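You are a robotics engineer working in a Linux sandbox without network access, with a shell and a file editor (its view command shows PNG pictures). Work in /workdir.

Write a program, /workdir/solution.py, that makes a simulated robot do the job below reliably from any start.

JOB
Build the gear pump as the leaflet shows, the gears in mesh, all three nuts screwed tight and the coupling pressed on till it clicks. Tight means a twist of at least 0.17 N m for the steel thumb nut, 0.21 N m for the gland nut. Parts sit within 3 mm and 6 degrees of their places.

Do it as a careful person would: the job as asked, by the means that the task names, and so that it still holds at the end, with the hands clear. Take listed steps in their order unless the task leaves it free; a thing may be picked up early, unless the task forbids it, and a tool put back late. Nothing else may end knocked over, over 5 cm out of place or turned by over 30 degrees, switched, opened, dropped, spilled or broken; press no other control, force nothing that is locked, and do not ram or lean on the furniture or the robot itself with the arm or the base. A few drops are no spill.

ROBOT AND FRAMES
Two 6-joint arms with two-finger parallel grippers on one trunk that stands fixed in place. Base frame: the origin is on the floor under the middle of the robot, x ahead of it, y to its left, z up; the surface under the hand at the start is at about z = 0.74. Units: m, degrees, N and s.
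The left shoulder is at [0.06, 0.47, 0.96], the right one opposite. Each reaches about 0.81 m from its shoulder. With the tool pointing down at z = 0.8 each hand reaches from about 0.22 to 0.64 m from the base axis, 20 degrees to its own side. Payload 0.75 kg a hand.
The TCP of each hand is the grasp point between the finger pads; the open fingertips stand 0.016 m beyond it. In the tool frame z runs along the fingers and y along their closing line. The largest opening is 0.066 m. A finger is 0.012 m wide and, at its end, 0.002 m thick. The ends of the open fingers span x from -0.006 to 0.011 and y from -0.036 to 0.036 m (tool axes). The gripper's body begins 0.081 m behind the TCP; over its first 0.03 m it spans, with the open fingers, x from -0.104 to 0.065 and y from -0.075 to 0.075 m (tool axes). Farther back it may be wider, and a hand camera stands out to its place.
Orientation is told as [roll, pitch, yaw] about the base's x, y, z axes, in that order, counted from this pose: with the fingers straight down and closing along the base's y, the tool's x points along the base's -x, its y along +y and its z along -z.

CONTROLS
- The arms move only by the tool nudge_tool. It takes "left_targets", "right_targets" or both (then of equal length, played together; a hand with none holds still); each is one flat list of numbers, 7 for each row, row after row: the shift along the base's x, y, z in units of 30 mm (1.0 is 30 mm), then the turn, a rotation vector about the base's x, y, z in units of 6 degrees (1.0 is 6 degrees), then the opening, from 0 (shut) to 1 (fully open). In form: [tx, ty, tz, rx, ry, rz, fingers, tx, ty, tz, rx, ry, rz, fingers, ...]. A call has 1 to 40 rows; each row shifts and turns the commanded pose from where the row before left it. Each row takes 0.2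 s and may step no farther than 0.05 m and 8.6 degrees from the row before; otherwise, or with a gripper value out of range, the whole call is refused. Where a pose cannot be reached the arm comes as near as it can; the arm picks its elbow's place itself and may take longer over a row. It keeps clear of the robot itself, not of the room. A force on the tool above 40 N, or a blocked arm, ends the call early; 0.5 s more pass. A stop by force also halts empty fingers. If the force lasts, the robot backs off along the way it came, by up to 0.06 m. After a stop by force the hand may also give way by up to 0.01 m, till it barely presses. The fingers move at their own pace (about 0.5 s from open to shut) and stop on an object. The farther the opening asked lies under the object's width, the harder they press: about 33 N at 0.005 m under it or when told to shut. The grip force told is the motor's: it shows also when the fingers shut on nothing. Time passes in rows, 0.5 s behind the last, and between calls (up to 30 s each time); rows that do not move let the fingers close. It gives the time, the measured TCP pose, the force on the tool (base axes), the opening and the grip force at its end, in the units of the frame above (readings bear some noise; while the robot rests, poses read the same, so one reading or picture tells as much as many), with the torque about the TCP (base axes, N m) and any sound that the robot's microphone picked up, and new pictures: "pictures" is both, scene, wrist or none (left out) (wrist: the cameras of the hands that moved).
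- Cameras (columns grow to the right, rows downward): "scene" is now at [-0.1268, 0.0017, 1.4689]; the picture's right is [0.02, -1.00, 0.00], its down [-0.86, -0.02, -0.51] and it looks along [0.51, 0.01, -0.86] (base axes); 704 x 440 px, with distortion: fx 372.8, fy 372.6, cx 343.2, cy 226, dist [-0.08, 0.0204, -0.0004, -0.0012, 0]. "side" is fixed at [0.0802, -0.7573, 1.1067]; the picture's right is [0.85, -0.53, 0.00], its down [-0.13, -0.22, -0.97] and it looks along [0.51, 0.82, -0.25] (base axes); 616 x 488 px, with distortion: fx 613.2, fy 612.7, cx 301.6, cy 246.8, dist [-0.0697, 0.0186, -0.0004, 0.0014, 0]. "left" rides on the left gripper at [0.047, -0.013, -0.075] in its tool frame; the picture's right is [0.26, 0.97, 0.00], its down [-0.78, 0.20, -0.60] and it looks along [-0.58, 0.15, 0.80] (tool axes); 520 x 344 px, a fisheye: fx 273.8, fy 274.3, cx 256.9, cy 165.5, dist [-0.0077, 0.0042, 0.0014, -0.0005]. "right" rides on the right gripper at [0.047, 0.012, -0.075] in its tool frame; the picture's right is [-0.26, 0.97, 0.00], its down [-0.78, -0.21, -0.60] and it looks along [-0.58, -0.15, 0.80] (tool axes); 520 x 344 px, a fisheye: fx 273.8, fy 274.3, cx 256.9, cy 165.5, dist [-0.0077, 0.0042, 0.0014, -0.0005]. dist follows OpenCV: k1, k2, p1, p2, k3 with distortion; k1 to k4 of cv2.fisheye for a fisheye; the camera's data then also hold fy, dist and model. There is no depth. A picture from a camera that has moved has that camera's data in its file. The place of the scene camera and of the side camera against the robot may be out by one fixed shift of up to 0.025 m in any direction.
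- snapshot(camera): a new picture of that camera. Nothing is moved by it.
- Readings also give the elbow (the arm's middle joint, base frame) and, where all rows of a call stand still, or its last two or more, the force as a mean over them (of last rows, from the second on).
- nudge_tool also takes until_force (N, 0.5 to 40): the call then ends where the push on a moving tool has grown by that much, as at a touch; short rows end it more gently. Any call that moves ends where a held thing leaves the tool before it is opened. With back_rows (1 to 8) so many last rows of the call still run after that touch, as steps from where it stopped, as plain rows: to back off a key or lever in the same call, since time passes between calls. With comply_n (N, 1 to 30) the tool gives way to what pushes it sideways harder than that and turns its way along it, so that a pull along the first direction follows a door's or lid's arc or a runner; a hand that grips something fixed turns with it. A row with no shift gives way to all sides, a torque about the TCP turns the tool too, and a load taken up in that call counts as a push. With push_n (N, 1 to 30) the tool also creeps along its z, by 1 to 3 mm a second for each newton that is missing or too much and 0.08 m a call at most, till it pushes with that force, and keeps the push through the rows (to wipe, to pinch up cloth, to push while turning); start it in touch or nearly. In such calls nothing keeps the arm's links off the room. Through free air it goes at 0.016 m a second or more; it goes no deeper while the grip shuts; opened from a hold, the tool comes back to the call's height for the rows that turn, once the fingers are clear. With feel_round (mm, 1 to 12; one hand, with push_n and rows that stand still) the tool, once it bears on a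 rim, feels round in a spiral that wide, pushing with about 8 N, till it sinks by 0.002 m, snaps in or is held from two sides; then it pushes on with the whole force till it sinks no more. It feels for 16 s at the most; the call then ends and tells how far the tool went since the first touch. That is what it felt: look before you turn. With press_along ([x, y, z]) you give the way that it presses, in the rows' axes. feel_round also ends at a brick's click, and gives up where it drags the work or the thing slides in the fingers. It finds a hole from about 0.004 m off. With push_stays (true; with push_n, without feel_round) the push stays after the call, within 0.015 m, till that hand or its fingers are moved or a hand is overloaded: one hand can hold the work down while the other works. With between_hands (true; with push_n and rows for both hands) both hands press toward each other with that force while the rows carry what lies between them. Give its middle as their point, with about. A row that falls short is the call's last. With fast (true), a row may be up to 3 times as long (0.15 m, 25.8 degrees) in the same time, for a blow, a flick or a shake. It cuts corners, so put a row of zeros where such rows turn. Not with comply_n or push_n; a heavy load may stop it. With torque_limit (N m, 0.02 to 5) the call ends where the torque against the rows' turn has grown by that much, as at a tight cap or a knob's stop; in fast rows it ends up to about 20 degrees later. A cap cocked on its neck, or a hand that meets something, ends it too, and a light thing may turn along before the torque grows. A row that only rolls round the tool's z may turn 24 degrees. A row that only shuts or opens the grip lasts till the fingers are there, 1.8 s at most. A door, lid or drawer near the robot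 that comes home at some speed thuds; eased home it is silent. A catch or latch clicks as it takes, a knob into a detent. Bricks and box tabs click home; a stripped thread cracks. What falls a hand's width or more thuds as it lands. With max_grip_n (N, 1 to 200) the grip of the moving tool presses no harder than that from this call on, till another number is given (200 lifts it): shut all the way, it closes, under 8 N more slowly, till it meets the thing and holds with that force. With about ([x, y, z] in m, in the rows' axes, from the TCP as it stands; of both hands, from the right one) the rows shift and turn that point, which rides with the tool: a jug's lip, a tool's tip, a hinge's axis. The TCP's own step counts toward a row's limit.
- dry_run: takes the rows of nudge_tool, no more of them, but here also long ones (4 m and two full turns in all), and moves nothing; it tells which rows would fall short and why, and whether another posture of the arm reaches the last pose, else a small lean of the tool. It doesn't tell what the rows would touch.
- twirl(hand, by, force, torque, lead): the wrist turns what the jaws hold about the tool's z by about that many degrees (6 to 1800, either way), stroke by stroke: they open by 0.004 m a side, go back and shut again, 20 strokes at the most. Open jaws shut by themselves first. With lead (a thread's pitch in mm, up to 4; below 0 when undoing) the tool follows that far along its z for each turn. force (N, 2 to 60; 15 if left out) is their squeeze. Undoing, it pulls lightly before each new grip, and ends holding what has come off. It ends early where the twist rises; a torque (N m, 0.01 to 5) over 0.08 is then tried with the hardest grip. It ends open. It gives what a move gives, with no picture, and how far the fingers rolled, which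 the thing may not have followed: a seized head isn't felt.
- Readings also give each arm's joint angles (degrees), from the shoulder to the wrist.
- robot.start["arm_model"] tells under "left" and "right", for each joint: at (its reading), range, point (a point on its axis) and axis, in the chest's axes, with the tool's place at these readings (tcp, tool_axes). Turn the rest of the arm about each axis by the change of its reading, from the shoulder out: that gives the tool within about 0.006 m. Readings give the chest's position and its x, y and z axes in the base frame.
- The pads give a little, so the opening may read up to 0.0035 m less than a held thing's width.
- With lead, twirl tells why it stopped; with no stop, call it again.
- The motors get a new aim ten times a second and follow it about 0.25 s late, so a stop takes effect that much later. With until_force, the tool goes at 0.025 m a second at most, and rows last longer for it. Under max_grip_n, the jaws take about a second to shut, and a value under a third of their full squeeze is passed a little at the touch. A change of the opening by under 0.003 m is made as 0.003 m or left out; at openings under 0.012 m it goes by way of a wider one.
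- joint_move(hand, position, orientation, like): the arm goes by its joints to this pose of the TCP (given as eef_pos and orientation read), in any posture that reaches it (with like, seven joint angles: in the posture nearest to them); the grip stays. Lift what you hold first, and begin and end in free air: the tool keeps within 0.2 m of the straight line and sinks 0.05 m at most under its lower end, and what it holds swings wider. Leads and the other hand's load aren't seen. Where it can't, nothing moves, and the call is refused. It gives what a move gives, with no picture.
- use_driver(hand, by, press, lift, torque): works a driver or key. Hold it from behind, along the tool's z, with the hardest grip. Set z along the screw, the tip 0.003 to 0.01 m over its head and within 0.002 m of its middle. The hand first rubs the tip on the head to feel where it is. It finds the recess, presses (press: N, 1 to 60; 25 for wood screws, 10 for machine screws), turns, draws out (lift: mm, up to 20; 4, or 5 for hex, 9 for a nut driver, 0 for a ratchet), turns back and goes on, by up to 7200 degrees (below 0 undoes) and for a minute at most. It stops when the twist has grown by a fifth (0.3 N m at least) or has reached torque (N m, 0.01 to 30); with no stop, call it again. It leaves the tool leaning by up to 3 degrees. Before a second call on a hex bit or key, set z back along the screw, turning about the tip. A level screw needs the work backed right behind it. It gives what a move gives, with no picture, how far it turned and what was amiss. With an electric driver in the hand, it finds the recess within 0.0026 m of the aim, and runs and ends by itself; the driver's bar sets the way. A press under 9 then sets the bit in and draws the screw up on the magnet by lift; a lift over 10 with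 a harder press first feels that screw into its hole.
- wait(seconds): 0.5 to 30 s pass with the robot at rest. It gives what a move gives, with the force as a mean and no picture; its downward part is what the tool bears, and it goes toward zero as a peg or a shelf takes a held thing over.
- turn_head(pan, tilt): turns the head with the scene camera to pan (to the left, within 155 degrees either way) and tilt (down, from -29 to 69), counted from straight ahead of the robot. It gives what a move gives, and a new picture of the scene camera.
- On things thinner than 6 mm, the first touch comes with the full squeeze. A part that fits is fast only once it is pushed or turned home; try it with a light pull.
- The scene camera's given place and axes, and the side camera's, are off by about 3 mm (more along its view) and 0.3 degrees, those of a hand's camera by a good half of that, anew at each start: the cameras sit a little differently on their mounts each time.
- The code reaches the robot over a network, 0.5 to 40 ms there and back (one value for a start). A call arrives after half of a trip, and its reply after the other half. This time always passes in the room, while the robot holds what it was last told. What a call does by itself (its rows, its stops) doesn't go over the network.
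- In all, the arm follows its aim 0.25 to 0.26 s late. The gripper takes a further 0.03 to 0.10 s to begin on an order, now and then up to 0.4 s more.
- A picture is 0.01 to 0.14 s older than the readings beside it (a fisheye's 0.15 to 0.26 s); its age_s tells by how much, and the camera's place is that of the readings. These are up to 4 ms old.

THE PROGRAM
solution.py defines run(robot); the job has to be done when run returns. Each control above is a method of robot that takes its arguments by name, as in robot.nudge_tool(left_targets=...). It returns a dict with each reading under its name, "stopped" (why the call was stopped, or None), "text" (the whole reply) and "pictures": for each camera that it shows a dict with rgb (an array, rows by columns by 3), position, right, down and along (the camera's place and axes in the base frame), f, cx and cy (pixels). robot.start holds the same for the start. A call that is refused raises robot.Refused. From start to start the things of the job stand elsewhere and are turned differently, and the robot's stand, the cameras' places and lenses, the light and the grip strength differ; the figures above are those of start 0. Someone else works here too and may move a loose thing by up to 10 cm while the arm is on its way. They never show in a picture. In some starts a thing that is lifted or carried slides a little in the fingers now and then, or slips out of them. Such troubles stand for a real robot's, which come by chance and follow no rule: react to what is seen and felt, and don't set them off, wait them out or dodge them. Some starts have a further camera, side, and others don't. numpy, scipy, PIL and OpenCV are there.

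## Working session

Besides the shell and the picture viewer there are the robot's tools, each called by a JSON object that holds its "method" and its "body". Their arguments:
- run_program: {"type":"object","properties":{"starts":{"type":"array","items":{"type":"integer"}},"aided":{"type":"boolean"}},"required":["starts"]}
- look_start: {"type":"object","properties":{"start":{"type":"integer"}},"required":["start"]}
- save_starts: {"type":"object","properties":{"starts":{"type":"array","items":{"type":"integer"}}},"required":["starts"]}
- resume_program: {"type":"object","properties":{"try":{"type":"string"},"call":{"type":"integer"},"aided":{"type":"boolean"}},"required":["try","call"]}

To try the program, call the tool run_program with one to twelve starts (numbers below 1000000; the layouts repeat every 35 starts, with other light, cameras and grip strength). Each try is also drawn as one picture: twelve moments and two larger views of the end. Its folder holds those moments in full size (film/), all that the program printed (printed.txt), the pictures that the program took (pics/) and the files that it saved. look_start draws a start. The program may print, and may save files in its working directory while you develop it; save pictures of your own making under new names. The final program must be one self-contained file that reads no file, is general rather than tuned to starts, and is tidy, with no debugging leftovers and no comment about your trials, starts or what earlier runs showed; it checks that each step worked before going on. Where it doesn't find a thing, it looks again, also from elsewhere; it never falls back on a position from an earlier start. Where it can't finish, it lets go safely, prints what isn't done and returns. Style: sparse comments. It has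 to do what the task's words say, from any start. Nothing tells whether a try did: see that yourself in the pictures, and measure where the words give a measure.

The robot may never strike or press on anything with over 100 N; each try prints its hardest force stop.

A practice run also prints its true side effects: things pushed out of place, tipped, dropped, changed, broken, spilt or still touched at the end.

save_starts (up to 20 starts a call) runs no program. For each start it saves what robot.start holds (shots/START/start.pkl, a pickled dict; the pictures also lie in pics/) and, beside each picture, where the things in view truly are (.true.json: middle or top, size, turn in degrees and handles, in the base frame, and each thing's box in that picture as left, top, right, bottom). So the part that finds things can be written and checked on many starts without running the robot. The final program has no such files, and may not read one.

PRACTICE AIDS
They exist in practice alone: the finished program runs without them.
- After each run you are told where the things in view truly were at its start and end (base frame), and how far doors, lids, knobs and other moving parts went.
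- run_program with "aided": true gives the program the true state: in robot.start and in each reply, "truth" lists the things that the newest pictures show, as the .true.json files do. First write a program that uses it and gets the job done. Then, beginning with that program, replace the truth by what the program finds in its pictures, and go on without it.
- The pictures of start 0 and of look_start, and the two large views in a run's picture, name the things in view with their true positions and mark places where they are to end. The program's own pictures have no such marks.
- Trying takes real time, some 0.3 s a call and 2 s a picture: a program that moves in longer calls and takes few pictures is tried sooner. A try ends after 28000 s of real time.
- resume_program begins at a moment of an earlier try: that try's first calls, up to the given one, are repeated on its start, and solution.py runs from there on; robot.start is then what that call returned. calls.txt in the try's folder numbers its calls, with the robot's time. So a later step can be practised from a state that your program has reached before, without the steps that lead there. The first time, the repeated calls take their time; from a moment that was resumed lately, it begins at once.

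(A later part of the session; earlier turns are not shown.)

```bash
cd /workdir && cat src/f_plan.py src/g_bench.py src/j_job.py
```

```text
# ---------------------------------------------------------------- where a hand may go

def pinch(point, heading, lean, ahead=0.5 * MM):
    """Tool pose whose lowest finger corners are level with point and a little short of it."""
    T = leaning(np.zeros(3), heading, lean)
    return shifted(T, point - apply(T, TIP) - ahead * np.array([np.cos(heading), np.sin(heading), 0]))


def viewpoint(arm, target, heading, lean, distance):
    """Tool pose whose camera sees target just ahead of the fingertips."""
    T, eye = leaning(np.zeros(3), heading, lean), arm.lens[:3, 3]
    return shifted(T, target - apply(T, eye + unit(np.array([0.016, 0, 0.016]) - eye) * distance))


class Hand:
    """The hand's hulls at one opening, for telling how near it comes to things."""

    def __init__(self, width):
        hulls = finger_hulls(width) + HAND_HULLS
        self.margins = np.array([0, 0, 2, 2, 2, 2]) * MM
        self.planes = [np.unique(ConvexHull(hull).equations.round(6), axis=0) for hull in hulls]
        self.corners = np.vstack(hulls[2:])

    def clearance(self, pose, cloud):
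        cloud = cloud[cloud[:, 2] > apply(pose, TIP)[2] - MM]
        local = apply(inv(pose), cloud[np.linalg.norm(cloud - apply(pose, [0, 0, -0.06]), axis=1) < 0.16])
        gaps = [(local @ planes[:, :3].T + planes[:, 3]).max(1).min(initial=1.0) for planes in self.planes]
        return min((gaps - self.margins).min(), apply(pose, self.corners)[:, 2].min() - TABLE - 4 * MM)


@functools.lru_cache(maxsize=None)
def hand(width):
    return Hand(width)


def strain(arm, pose):
    """How awkward a pose is for an arm: 0 is easy, infinite is not to be taken."""
    stretch = arm.chain.stretch(pose)
    if stretch > 0.61:
        return np.inf
    q = arm.chain.posture(pose)
    if q is None:
        return np.inf
    elbow, twist, bend, roll = q[2] / DEG, abs(q[3]) / DEG, q[4] / DEG, abs(q[5]) / DEG
    if elbow < 33 or elbow > 150 or twist > 150 or bend < 17 or bend > 115 or roll > 160:
        return np.inf
    return max(0, 62 - elbow) ** 2 / 300 + max(0, 35 - bend) ** 2 / 150 + (twist / 90) ** 2


def best_heading(arm, place, lean, hand, cloud, headings=None):
    """The cost and heading of the best of the poses place(heading, lean)."""
    if headings is None:
        headings = bearing(place(0, lean)[:3, 3] - arm.chain.shoulder) + np.arange(-72, 73, 6) * DEG
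    best = np.inf, None
    for heading in headings:
        pose = place(heading, lean)
        cost = strain(arm, pose)
        if cost < best[0]:
            gap = hand.clearance(pose, cloud) / MM
            cost += np.inf if gap < 1.5 else max(0, 7 - gap) ** 2 / 5
        if cost < best[0]:
            best = cost, heading
    return best


# ---------------------------------------------------------------- the bench

def yaws(gap):
    return [upright([0, 0, 0], a * DEG) for a in np.arange(-90, 90, gap)]


def best_fit(fits):
    return max(fits, key=lambda f: f.count * f.support)


class Thing:
    """Something on the table. Exact things serve to correct the arms; doubt is in mm."""

    tints, spin, exact, loose = (), 0.01, False, False

    def __init__(self, shape, pose=None):
        self.shape, self.pose, self.doubt = shape, pose, 6.0

    def where(self):
        return self.pose


class Bench:
    """Both arms and what is known of the things."""

    def __init__(self, robot):
        self.robot = robot
        self.left, self.right = Arm(robot, "left"), Arm(robot, "right")
        self.jig, self.rack = Thing(JIG), Thing(RACK)
        self.jig.exact = True
        self.things = [self.jig, self.rack]
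        self.board, self.eye_shift = np.zeros((0, 3)), np.zeros(3)

    def other(self, arm):
        return self.left if arm is self.right else self.right

    def placed(self, *but):
        return [(t.shape, t.pose) for t in self.things if t not in but and t.pose is not None]

    def cloud(self, *but):
        return np.vstack([self.board] + [apply(pose, shape.cloud) for shape, pose in self.placed(*but)])

    def screens(self, view, *but):
        around = [(t.shape, t.where()) for t in self.things if t not in but and t.where() is not None]
        return [(shape, pose) for shape, pose in around if np.linalg.norm(pose[:3, 3] - view.pose[:3, 3]) < 0.3]

    def travel(self, arm, goal, hang=0.0):
        """Rises, crosses over everything and comes to rest at or above goal; hang is the load's depth under the tool."""
        self.park(self.other(arm))
        top = max([apply(pose, shape.cloud)[:, 2].max() for shape, pose in self.placed()], default=0)
        self.cross(arm, goal, max(TABLE + 0.15, top + max(hang, 0.015) + 0.03))

    def park(self, arm):
        if not arm.parked:
            self.cross(arm, leaning([0.3, np.sign(arm.chain.shoulder[1]) * 0.42, 1.0], 0, 0), TABLE + 0.17)
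            arm.parked = True

    def cross(self, arm, goal, level):
        def raised(pose):
            pose = shifted(pose, UP * max(0, level - pose[2, 3]))
            while arm.chain.stretch(pose) > 0.594:
                pose = shifted(pose, unit(arm.chain.shoulder - pose[:3, 3]) * [1, 1, 0] * 0.002)
            return pose

        arm.parked = False
        if arm.pose[2, 3] < level - 0.01:
            arm.line(raised(arm.pose), 0.025)
        if arm.lost:
            arm.jump(arm.q)
        start, end = arm.q, arm.chain.posture(raised(goal))
        if end is None:
            raise Trouble(f"the {arm.side} arm can't reach a pose")
        way = [arm.chain.true(start + (end - start) * t) for t in np.linspace(0, 1, 6)]
        n = int(sum(max(np.linalg.norm(d[:3]) / 0.028, np.linalg.norm(d[3:]) / (6 * DEG))
                    for d in (unstep(inv(a) @ b) for a, b in zip(way, way[1:])))) + 2
        t = np.arange(1, n + 1) / n
        arm.follow([raised(arm.chain.true(start + (end - start) * s)) for s in (t + 3 * t ** 2 - 2 * t ** 3) / 2])
        if arm.weight < HEAVY:
            arm.jump(arm.q)

    def overlook(self, arm, point, turn=0.0, lean=15.0, distance=0.19):
        """A picture of point from above; turn and lean are in degrees."""
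        heading = bearing(point - arm.chain.shoulder) + turn * DEG
        self.travel(arm, viewpoint(arm, point, heading, lean * DEG, distance))
        return arm.look()

    def scenes(self):
        """Pictures of the scene camera with the arms out of its way."""
        self.park(self.left)
        self.park(self.right)
        for pan, tilt in ((0, 48), (15, 56), (-15, 42)):
            view = View(self.robot.turn_head(pan=pan, tilt=tilt)["pictures"]["scene"])
            view.pose = shifted(view.pose, self.eye_shift)
            yield view

    def find_fixtures(self):
        for view in self.scenes():
            guess = Survey(view).search(JIG, ["blue"], yaws(6))[0][1]
            found = best_fit(fit(view, guess @ upright([0, 0, 0], a), spread(5, 5, 15, 0.3, 0.3, 4), [(JIG, HERE)],
                                 search=4, reach=3) for a in (0, np.pi))
            if found.support < 0.5:
                continue
            sunk = UP * (TABLE - found.pose[2, 3])
            self.eye_shift, view.pose = self.eye_shift + sunk, shifted(view.pose, sunk)
            self.jig.pose = upright(found.pose[:3, 3] + sunk, yaw_of(found.pose))
            sight = Survey(view)
            score, guess = sight.search(RACK, ["grey", "brass"], yaws(4), self.placed())[0]
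            if score > 0.2:
                pose = fit(view, guess, spread(4, 4, 0.5, 0.2, 0.2, 3), [(RACK, HERE)], search=3, reach=2).pose
                gears = sight.grid[sight.outline(RACK, pose, sight.grid[0, 0], sight.seen.shape, 8) & (sight.share["brass"] > 0.5)]
                flipped = ((gears - pose[:2, 3]) @ pose[:2, 1]).sum() < 0
                self.rack.pose = upright([*pose[:2, 3], TABLE], yaw_of(pose) + np.pi * flipped)
                return sight
        raise Trouble("the jig and the rack aren't seen")

    def see_jig(self, arm, view):
        """Corrects the arm's errors by a picture of the jig and of what sits on it."""
        place, exact = self.jig.pose, [t for t in self.things if t.exact]
        things, screens = [(t.shape, inv(place) @ t.pose) for t in exact], self.screens(view, *exact)
        doubt = arm.chain.doubt(arm.q, place)[1]
        cov = 4 * doubt + spread(0.5, 0.5, 0.5, 0.2, 0.2, 0.2)
        if np.trace(doubt[:3, :3]) > (4 * MM) ** 2:
            blue = Survey(view).search(JIG, ["blue"], [upright([0, 0, 0], yaw_of(place))], near=place[:3, 3], reach=0.09)
            found = best_fit(fit(view, guess, cov, things, screens, 55, 8, 6) for guess in (place, blue[0][1]))
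        else:
            found = fit(view, place, cov, things, screens, 8, 2)
        found = fit(view, found.pose, spread(5, 5, 5, 2, 2, 2), things, screens, reach=3)
        if found.support < 0.55 or found.count < 20:
            return False
        arm.chain.learn(arm.q, place, found)
        arm.pose = arm.chain.true(arm.q)
        view.pose = arm.pose @ arm.lens
        return True

    def calibrate(self, arm):
        side, seen = np.sign(arm.chain.shoulder[1]), 0
        for turn, lean, distance in ((0, 8, 0.22), (30, 14, 0.2), (-32, 20, 0.19), (0, -8, 0.2), (0, 30, 0.17)) * 2:
            seen += self.see_jig(arm, self.overlook(arm, apply(self.jig.pose, UP * 0.03), side * turn, lean, distance))
            if seen == 5:
                return
        raise Trouble(f"the {arm.side} hand's camera doesn't see the jig")

    def spot(self, view, thing, guesses=None, least=0.45):
        """Finds a standing thing anew in a hand's picture."""
        search = int(min(2.5 * thing.doubt * MM * view.focal[0] / np.linalg.norm(thing.pose[:3, 3] - view.pose[:3, 3]), 36))
        cov = spread(thing.doubt, thing.doubt, 0.7, 0.2, 0.2, thing.spin * min(thing.doubt, 3))
        found = best_fit(fit(view, guess, cov, [(thing.shape, HERE)], self.screens(view, thing), search, 4)
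                         for guess in guesses or [thing.pose])
        if found.support < least or found.count < 12:
            return False
        thing.pose, thing.doubt = found.pose, 1.0
        return True

    def survey(self, sight, parts):
        """Finds loose parts by their colour and outline."""
        known = self.placed(*parts)
        for part in sorted(parts, key=lambda p: -len(p.shape.cloud)):
            pose = part.pick_out(sight, known)
            if pose is None or part.pose is None or np.linalg.norm(pose[:3, 3] - part.pose[:3, 3]) > 0.012:
                part.pose, part.doubt = pose, 6.0
            if pose is not None:
                known.append((part.shape, pose))

    def refresh(self):
        self.survey(Survey(next(self.scenes())), [t for t in self.things if t.loose])

    def seek(self, part):
        """Looks for a part with the scene camera, then with each hand from above."""
        for view in self.scenes():
            self.survey(Survey(view), [t for t in self.things if t.loose])
            if part.pose is not None:
                return
        for arm, x, y in ((self.left, 0.6, 0.15), (self.left, 0.6, 0.36), (self.left, 0.4, 0.15),
                          (self.right, 0.6, -0.1), (self.right, 0.4, -0.15)):
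            self.survey(Survey(self.overlook(arm, np.array([x, y, TABLE]), 0, 5, 0.3)), [part])
            if part.pose is not None:
                return
        raise Trouble(f"the {part.name} isn't seen")

    def free_spots(self, part, gap):
        """Places on the table's bare middle that lie at least gap from everything else."""
        grid = np.mgrid[0.3:0.6:0.015, -0.36:0.36:0.015].reshape(2, -1).T
        return grid[cKDTree(self.cloud(part)[:, :2]).query(grid)[0] > gap]


# ---------------------------------------------------------------- the job

class Job:
    """The leaflet's steps, in their order."""

    def __init__(self, robot):
        self.bench, self.todo = Bench(robot), None

    def prepare(self):
        bench, left, right = self.bench, self.bench.left, self.bench.right
        sight = bench.find_fixtures()
        self.todo = [Bush(bench, left, (0, -BORE[1], 28)), Bush(bench, left, (0, BORE[1], 28)),
                     Pin(bench, left, (DOWEL[0], -DOWEL[1], 28), (0, -82.5, 2)),
                     Pin(bench, left, (*DOWEL, 28), (0, -34.5, 2)),
                     Case(bench, right, (0, 0, BODY_TOP)),
                     DriveGear(bench, left, (*BORE, 30), (0, 79.5, 4)),
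                     IdlerGear(bench, left, (0, -BORE[1], 30), (0, 19.5, 4)),
                     Cover(bench, right, (0, 0, CASE_TOP)),
                     ThumbNut(bench, right, (0, -STUD[1], COVER_TOP)), ThumbNut(bench, left, (*STUD, COVER_TOP)),
                     Seal(bench, left, (*BORE, 77)), GlandNut(bench, left, (*BORE, 75)), Coupling(bench, left, (*BORE, 99))]
        bench.survey(sight, [part for part in self.todo if part.loose])
        bench.board = sight.board(bench.placed())
        bench.calibrate(right)
        bench.calibrate(left)
        self.see_rack()

    def see_rack(self):
        bench, racked = self.bench, [part for part in self.todo if isinstance(part, Racked)]
        for turn in (10, 30, -10):
            view = bench.overlook(bench.left, bench.rack.pose[:3, 3], turn, 15, 0.2)
            found = fit(view, bench.rack.pose, spread(6, 6, 0.7, 0.2, 0.2, 2),
                        [(RACK, HERE)] + [(part.shape, part.slot) for part in racked], search=24, tries=5)
            if found.support > 0.35:
                bench.rack.pose = found.pose
                for part in racked:
                    part.pose, part.doubt = found.pose @ part.slot, 1.0
                if all([part.find_teeth(view) for part in racked if isinstance(part, Gear)]):
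                    return
        raise Trouble("the gears aren't seen in the rack")

    def share_out(self, part):
        """Of two like parts, gives the next step the one that is easier to take."""
        for twin in self.todo[1:]:
            if type(twin) is type(part) and part.loose and twin.pose is not None:
                def cost(pose):
                    far = np.linalg.norm(pose[:3, 3] - part.arm.chain.shoulder) - np.linalg.norm(pose[:3, 3] - twin.arm.chain.shoulder)
                    return min(part.plan(pose)[0], 100) + 100 * far

                if part.pose is None or cost(twin.pose) < cost(part.pose):
                    part.pose, part.doubt, twin.pose, twin.doubt = twin.pose, twin.doubt, part.pose, part.doubt

    def build(self):
        if self.todo is None:
            self.prepare()
        while self.todo:
            self.share_out(self.todo[0])
            self.todo[0].mount()
            self.todo.pop(0)

    def leave(self):
        for part in self.todo or ():
            if part.held is not None:
                try:
                    part.set_aside()
                except Trouble:
                    part.release(None, part.gap)
        self.bench.park(self.bench.left)
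        self.bench.park(self.bench.right)


def run(robot):
    job = Job(robot)
    for stage in (job.build, job.leave):
        try:
            stage()
        except (Trouble, robot.Refused) as trouble:
            print(f"stopped: {trouble}")
    if job.todo is None or job.todo:
        print("not done:", ", ".join(part.name for part in job.todo) if job.todo else "the whole pump")
    else:
        print("the pump is built")
```

```bash
cd /workdir && cat src/h_handling.py
```

```text
# ---------------------------------------------------------------- handling a part

class Mouth:
    """Where a point of a held part is to go in; offsets in mm are along the way in, across it and up."""

    def __init__(self, part, place, way=None):
        self.part, self.arm, self.place = part, part.arm, place
        self.target = apply(place, np.multiply(part.lead, MM))
        out = rot(UP * (bearing(self.target - self.arm.chain.shoulder) if way is None else way))[:, 0]
        self.axes = np.array([out, np.cross(UP, out), UP])
        self.tilt = self.axes[1] * part.tilt * DEG

    def at(self, *offset, tilt=1.0, yaw=0.0):
        pose = turned(turned(self.place, self.target, UP * yaw), self.target, self.tilt * tilt)
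        return shifted(pose, np.array(offset) @ self.axes * MM) @ inv(self.part.held)

    def miss(self):
        return self.axes @ (apply(self.part.where(), np.multiply(self.part.lead, MM)) - self.target) / MM

    def rake(self, side):
        """Lands short of the mouth and draws the part over it till it drops in."""
        arm, short, dip = self.arm, self.part.short, self.part.dip
        arm.line(self.at(-short - 0.7, side, 4), 0.003)
        aside = side - 0.5 * (self.miss()[1] - side)
        arm.follow([self.at(-short + 0.1 * k, aside, 4 - 1.75 * k) for k in range(1, 5)], free=False)
        for _ in range(int((short + 6) / 1.5)):
            x, y, z = self.miss()
            if z < -dip or x > 2.5:
                break
            arm.slide(np.array([1.5, 0.5 * (side - y), -0.4]) @ self.axes * MM, 0.0004)
        x, y, z = self.miss()
        if -2.5 < z < -0.8:
            arm.follow([self.at(x, y, z - k) for k in (3, 4, 5)], free=False)
        return self.miss()[2] < -1.5

    def hanging(self, offset, shoulder):
        """The pose at offset, pitched so that the shoulder, which can't lift a heavy part out here, stays put."""
        chain, pose, point = self.arm.chain, self.at(*offset), self.target + np.array(offset) @ self.axes * MM
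        angles = [chain.solve(turned(pose, point, self.axes[1] * t * DEG), self.arm.q, chain.true) for t in (0, 1)]
        if angles[0] is None or angles[1] is None:
            return pose
        pitch = np.clip((shoulder - angles[0][1]) / (angles[1][1] - angles[0][1]), -3, 3)
        return turned(pose, point, self.axes[1] * pitch * DEG)

    def peck(self, tries=16):
        """Sets the part down again and again, each time where the mouth is likeliest to be."""
        arm, grid, bias = self.arm, np.mgrid[-4:4.1:0.2, -4:4.1:0.2], np.zeros(2)
        odds = sum(share * np.exp(-(grid ** 2).sum(0) / 2 / s ** 2) / s ** 2 for share, s in ((0.8, 0.7), (0.2, 1.8)))
        rest = arm.chain.solve(self.at(-0.5, 0, 1), arm.q, arm.chain.true)[1]
        for _ in range(tries):
            aim = grid.reshape(2, -1)[:, ndimage.gaussian_filter(odds, 4, mode="constant").argmax()] + bias
            shoulder = max(arm.q[1], rest)
            for up in (4, 7, 10):
                miss = self.miss()
                way = [*miss[:2], max(miss[2], 2)], [*(miss[:2] + aim) / 2, up], [*aim, up]
                arm.follow([self.hanging(offset, shoulder) for offset in way], free=False)
                if self.miss()[2] > 1.5:
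                    break
            shoulder = max(arm.q[1], rest)
            arm.follow([self.hanging([*aim, z], shoulder) for z in np.linspace(self.miss()[2], -6, 6)[1:]], free=False)
            miss = self.miss()
            if -2.5 < miss[2] < -1 or miss[2] > 1.2:
                arm.follow([self.hanging([*miss[:2], z], shoulder) for z in (-7, -9)], free=False)
                miss = self.miss()
            if miss[2] < -2.5:
                return True
            odds *= 1 - 0.85 / (1 + np.exp((np.hypot(grid[0] - miss[0], grid[1] - miss[1]) - 1.2) / 0.15))
            bias += 0.4 * (aim - bias - miss[:2])
        return False

    def sink(self, depth, stride=6.0):
        """Sets the part upright and lowers it by up to depth; says how deep it got."""
        x, y, z = self.miss()
        if self.part.tilt:
            self.arm.follow([self.at(x * t, y * t, max(z - 4 + 3 * t, -depth - 1), tilt=t)
                             for t in np.linspace(1, 0, 6)[1:]], free=False)
        z = self.miss()[2]
        for level in np.linspace(z, -depth, max(1, int(np.ceil((depth + z) / stride)) + 1))[1:]:
            x, y, z = self.miss()
            if z > level + stride + 4.5:
                break
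            self.arm.line(self.at(0.7 * x, 0.7 * y, level, tilt=0), 0.002, free=False)
        return -self.miss()[2]


class Part(Thing):
    """A round part. In mm: the jaws span width, their tips stand grip over its foot, and it is led in by its point
    lead, which lands short of the mouth; drop is from there to its seat, of which it is lowered by depth."""

    lead, tilt, short, dip = (0, 0, 0), 0.0, 2.5, 1.0
    handle, period, gap, play, loose = (0, 0), None, 7.0, 2.5, True

    def __init__(self, bench, arm, seat):
        super().__init__(self.shape)
        self.bench, self.arm, self.seat = bench, arm, bench.jig.pose @ frame(np.multiply(seat, MM))
        self.held = self.carrier = self.heading = self.lean = None
        bench.things.append(self)

    def where(self):
        return self.pose if self.held is None else self.carrier.pose @ self.held

    def grasp(self, pose, heading, lean):
        return pinch(apply(pose, np.array([*self.handle, self.grip]) * MM), heading, lean)

    def pick_out(self, sight, known):
        found = sight.search(self.shape, self.tints, [HERE], known)
        if self.pose is not None:
            found.sort(key=lambda f: -f[0] * (1 + (np.linalg.norm(f[1][:3, 3] - self.pose[:3, 3]) < 0.012)))
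        return found[0][1] if found[0][0] > 0.15 else None

    def takes(self, arm, pose, lean, cloud, headings=None):
        return best_heading(arm, lambda h, a: self.grasp(pose, h, a), lean, hand((self.width + 12) * MM), cloud, headings)

    def puts(self, lean, cloud):
        """Costs and headings for the hand at the seat, cheapest first."""
        low, found = shifted(self.seat, UP * max(0, self.drop - self.depth) * MM), []
        for heading in bearing(low[:3, 3] - self.arm.chain.shoulder) + np.arange(-56, 57, 4) * DEG:
            cost = best_heading(self.arm, lambda h, a: self.grasp(low, h, a), lean,
                                hand((self.width + self.gap) * MM), cloud, [heading])[0]
            if cost < np.inf:
                over = self.grasp(shifted(self.seat, UP * self.drop * MM), heading, lean - self.tilt * DEG)
                found.append((cost + strain(self.arm, over), heading))
        return sorted(f for f in found if f[0] < np.inf)

    def plan(self, pose):
        """The cost, the lean and the two headings for taking the part from pose to its seat."""
        cloud, best = self.bench.cloud(self), (np.inf, None, None, None)
        for lean in np.multiply(self.leans, DEG):
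            for put, heading in self.puts(lean, cloud)[:8 if self.period else 1]:
                headings = None
                if self.period:
                    headings = heading + wrap(yaw_of(pose) - yaw_of(self.seat), self.period) + np.arange(-3, 5) * self.period
                cost, take = self.takes(self.arm, pose, lean, cloud, headings) if put < best[0] else (np.inf, None)
                best = min(best, (put + 0.5 * cost, lean, take, heading), key=lambda b: b[0])
        return best

    def fetch(self):
        if self.pose is None:
            self.bench.seek(self)
        if self.loose and self.plan(self.pose)[0] == np.inf:
            self.relay()
        cost, self.lean, take, self.heading = self.plan(self.pose)
        if cost == np.inf:
            raise Trouble(f"the {self.name} can't be reached")
        self.take(self.arm, take, self.lean)
        self.lift()

    def relay(self):
        """Stands the part where its own arm can take it."""
        bench = self.bench
        bench.refresh()
        if self.pose is None:
            raise Trouble(f"the {self.name} isn't seen")
        cloud, spots = bench.cloud(self), bench.free_spots(self, 0.045)
        for arm in (bench.other(self.arm), self.arm):
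            far = np.max([np.linalg.norm(spots - a.chain.shoulder[:2], axis=1) for a in (arm, self.arm)], 0)
            for lean in np.array([35, 40, 25, 45]) * DEG:
                cost, take = self.takes(arm, self.pose, lean, cloud)
                for spot in spots[np.argsort(np.abs(far - 0.55))[:12]] if cost < np.inf else ():
                    place = upright([*spot, TABLE])
                    cost, put = self.takes(arm, place, lean, cloud)
                    if cost < np.inf and self.plan(place)[0] < np.inf:
                        self.take(arm, take, lean)
                        self.lift()
                        return self.put_down(spot, put, lean)
        raise Trouble(f"the {self.name} can't be reached")

    def sight(self, view):
        if not self.bench.spot(view, self):
            self.pose = None
            raise Trouble(f"the {self.name} isn't where it was")

    def take(self, arm, heading, lean, opening=16.0):
        bench, turn = self.bench, heading - yaw_of(self.pose)

        def over(height, back=0.0):
            pose = self.grasp(self.pose, yaw_of(self.pose) + turn, lean)
            return shifted(pose, UP * height - pose[:3, 2] * back)

        self.carrier, arm.opening = arm, min((self.width + opening) * MM, arm.OPEN)
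        bench.travel(arm, over(0, 0.03))
        arm.line(over(0.028, 0.035), 0.02)
        view = arm.look()
        self.sight(view)
        for thing in bench.things:
            if thing.loose and thing.pose is not None and 0 < np.linalg.norm(thing.pose[:3, 3] - self.pose[:3, 3]) < 0.07:
                bench.spot(view, thing)
        if hand((self.width + 12) * MM).clearance(over(0), bench.cloud(self)) < 0:
            raise Trouble(f"something stands too near the {self.name}")
        arm.line(over(0.03))
        arm.line(over(0.016), 0.005)
        self.sight(arm.look())
        arm.descend(over(0))
        if arm.pose[2, 3] > over(1.5 * MM)[2, 3]:
            arm.descend(over(0), pace=0.002)
        bench.spot(arm.look(), self)
        arm.shut(self.width * MM)
        self.note_grip()
        self.pose = None

    def note_grip(self):
        self.held = self.centred(inv(self.carrier.pose) @ self.pose)

    def centred(self, held):
        """The jaws centre a round part and set it parallel to themselves."""
        pivot = frame(UP * (self.grip + 4) * MM)
        T = held @ pivot
        return frame(T[:3, 3] * [1, 0, 1], rot(np.cross(T[:3, 2], unit(T[:3, 2] * [1, 0, 1]))) @ T[:3, :3]) @ inv(pivot)

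    def lift(self):
        self.carrier.carry(self.weight, apply(self.held, UP * 0.008))
        self.carrier.rise(0.02)
        self.carrier.rise(0.03, 0.015)
        self.review(self.carrier.look())

    def review(self, view):
        """Measures how the part sits in the fingers, in which it may have slid."""
        arm, pivot = self.carrier, frame(np.array([*self.handle, self.grip + 4]) * MM)
        guess, things, screens = self.where() @ pivot, [(self.shape, inv(pivot))], self.bench.screens(view, self)
        axes = np.kron(np.eye(2), guess[:3, :3].T @ rot(UP * heading_of(arm.pose)))
        near, far = (fit(view, guess, axes @ spread(*sigma, self.spin) @ axes.T, things, screens, *search)
                     for sigma, search in (((0.5, 0.3, 0.5, 1, 5), (4, 3)), ((3, 0.3, 4, 1, 8), (22, 5))))
        found = far if far.support > near.support + 0.1 else near
        if found.support > 0.35:
            self.held = self.centred(inv(arm.pose) @ found.pose @ inv(pivot))

    def travel(self, goal):
        self.bench.travel(self.carrier, goal, self.carrier.pose[2, 3] - self.where()[2, 3])

    def put_down(self, spot, heading, lean):
        arm = self.carrier
        place = upright([*spot, TABLE], yaw_of(leaning([0, 0, 0], heading, lean) @ self.held))
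        self.travel(place @ inv(self.held))
        arm.line(shifted(place, UP * 0.025) @ inv(self.held))
        self.review(arm.look())
        arm.line(shifted(place, UP * 0.01) @ inv(self.held), 0.005)
        arm.descend(shifted(place, UP * -1.5 * MM) @ inv(self.held), pace=0.003)
        self.release(upright([*self.where()[:2, 3], TABLE], yaw_of(self.where())), 12.0)
        self.doubt = 3.0

    def release(self, pose, gap):
        arm, self.held, self.pose = self.carrier, None, pose
        arm.open((self.width + gap) * MM)
        arm.carry(0)
        arm.rise(0.016, 0.004)
        arm.rise(0.012, 0.012, 0.025)

    def mouth(self, attempt=0):
        yaw = yaw_of(leaning([0, 0, 0], self.heading, self.lean) @ self.held)
        return Mouth(self, upright(self.seat[:3, 3] + UP * self.drop * MM, yaw), self.heading if self.tilt else None)

    def hover(self, mouth, *offset, pace=0.004):
        self.arm.line(mouth.at(*offset), pace)
        view = self.arm.look()
        self.bench.see_jig(self.arm, view)
        self.review(view)

    def insert(self):
        """Brings the held part into its mouth."""
        self.travel(self.mouth().at(-3, 0, 45))
        self.hover(self.mouth(), -3, 0, 28, pace=0.012)
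        for attempt, side in enumerate((0, 0, 0.9, -0.9, 1.8, -1.8)):
            mouth = self.mouth(attempt)
            self.arm.line(mouth.at(-self.short - 1, side, 18), 0.005)
            self.hover(mouth, -self.short - 1, side, 10)
            if mouth.rake(side) and mouth.sink(self.depth) > self.enough:
                return mouth
            self.arm.rise(max(0, 8 - mouth.miss()[2]) * MM, 0.003)
        raise Trouble(f"the {self.name} doesn't go on")

    def put_on(self):
        self.insert()
        self.release(upright(self.seat[:3, 3], yaw_of(self.where())), self.gap)

    def height(self, view, most=16.0):
        """How far the part stands over its seat, in mm, or None where it isn't seen there."""
        screens, yaw = self.bench.screens(view, self), yaw_of(self.seat if self.pose is None else self.pose)
        found = max((fit(view, upright(self.seat[:3, 3] + UP * z * MM, yaw), spread(0.6, 0.6, 1, 0.6, 0.6, 2 * self.spin),
                         [(self.shape, HERE)], screens, reach=2.5) for z in np.arange(0, most, 1.5)),
                    key=lambda f: f.support * f.count / (f.count + 10))
        if found.support < 0.4 or found.count < 8:
            return None
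        self.pose = found.pose
        return (found.pose[2, 3] - self.seat[2, 3]) / MM

    def seated(self):
        """Whether the camera shows the part in its seat; None if it doesn't show it."""
        for turn in (None, 15, -20):
            view = self.arm.look() if turn is None else self.bench.overlook(self.arm, self.seat[:3, 3], turn, 28, 0.17)
            self.bench.see_jig(self.arm, view)
            height = self.height(view)
            if height is not None and height < self.play:
                return True
        return None if height is None else False

    def finish(self):
        self.pose, self.loose = upright(self.seat[:3, 3], yaw_of(self.pose)), False

    def mount(self):
        """Fetches the part and puts it on, till it is found in its seat."""
        for _ in range(7):
            try:
                if self.held is None:
                    self.fetch()
                elif self.carrier is not self.arm:
                    self.set_aside()
                    continue
                self.put_on()
                if self.seated() is not False:
                    return self.finish()
            except Slipped as trouble:
                print(f"{self.name}: {trouble}")
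                at_seat = self.held is not None and np.linalg.norm((self.where() - self.seat)[:2, 3]) < 0.02
                self.release(None if self.held is not None else self.pose, 14.0)
                if at_seat and self.seated():
                    return self.finish()
            except Trouble as trouble:
                print(f"{self.name}: {trouble}")
        raise Trouble(f"the {self.name} couldn't be put on")

    def set_aside(self):
        arm, cloud, spots = self.carrier, self.bench.cloud(self), self.bench.free_spots(self, 0.045)
        lean = np.arccos(-(inv(self.held))[2, 2])
        for spot in spots[np.argsort(np.linalg.norm(spots - self.where()[:2, 3], axis=1))[::5]]:
            cost, heading = self.takes(arm, upright([*spot, TABLE]), lean, cloud)
            if cost < np.inf:
                return self.put_down(spot, heading, lean)
        raise Trouble(f"there's no room for the {self.name}")
```

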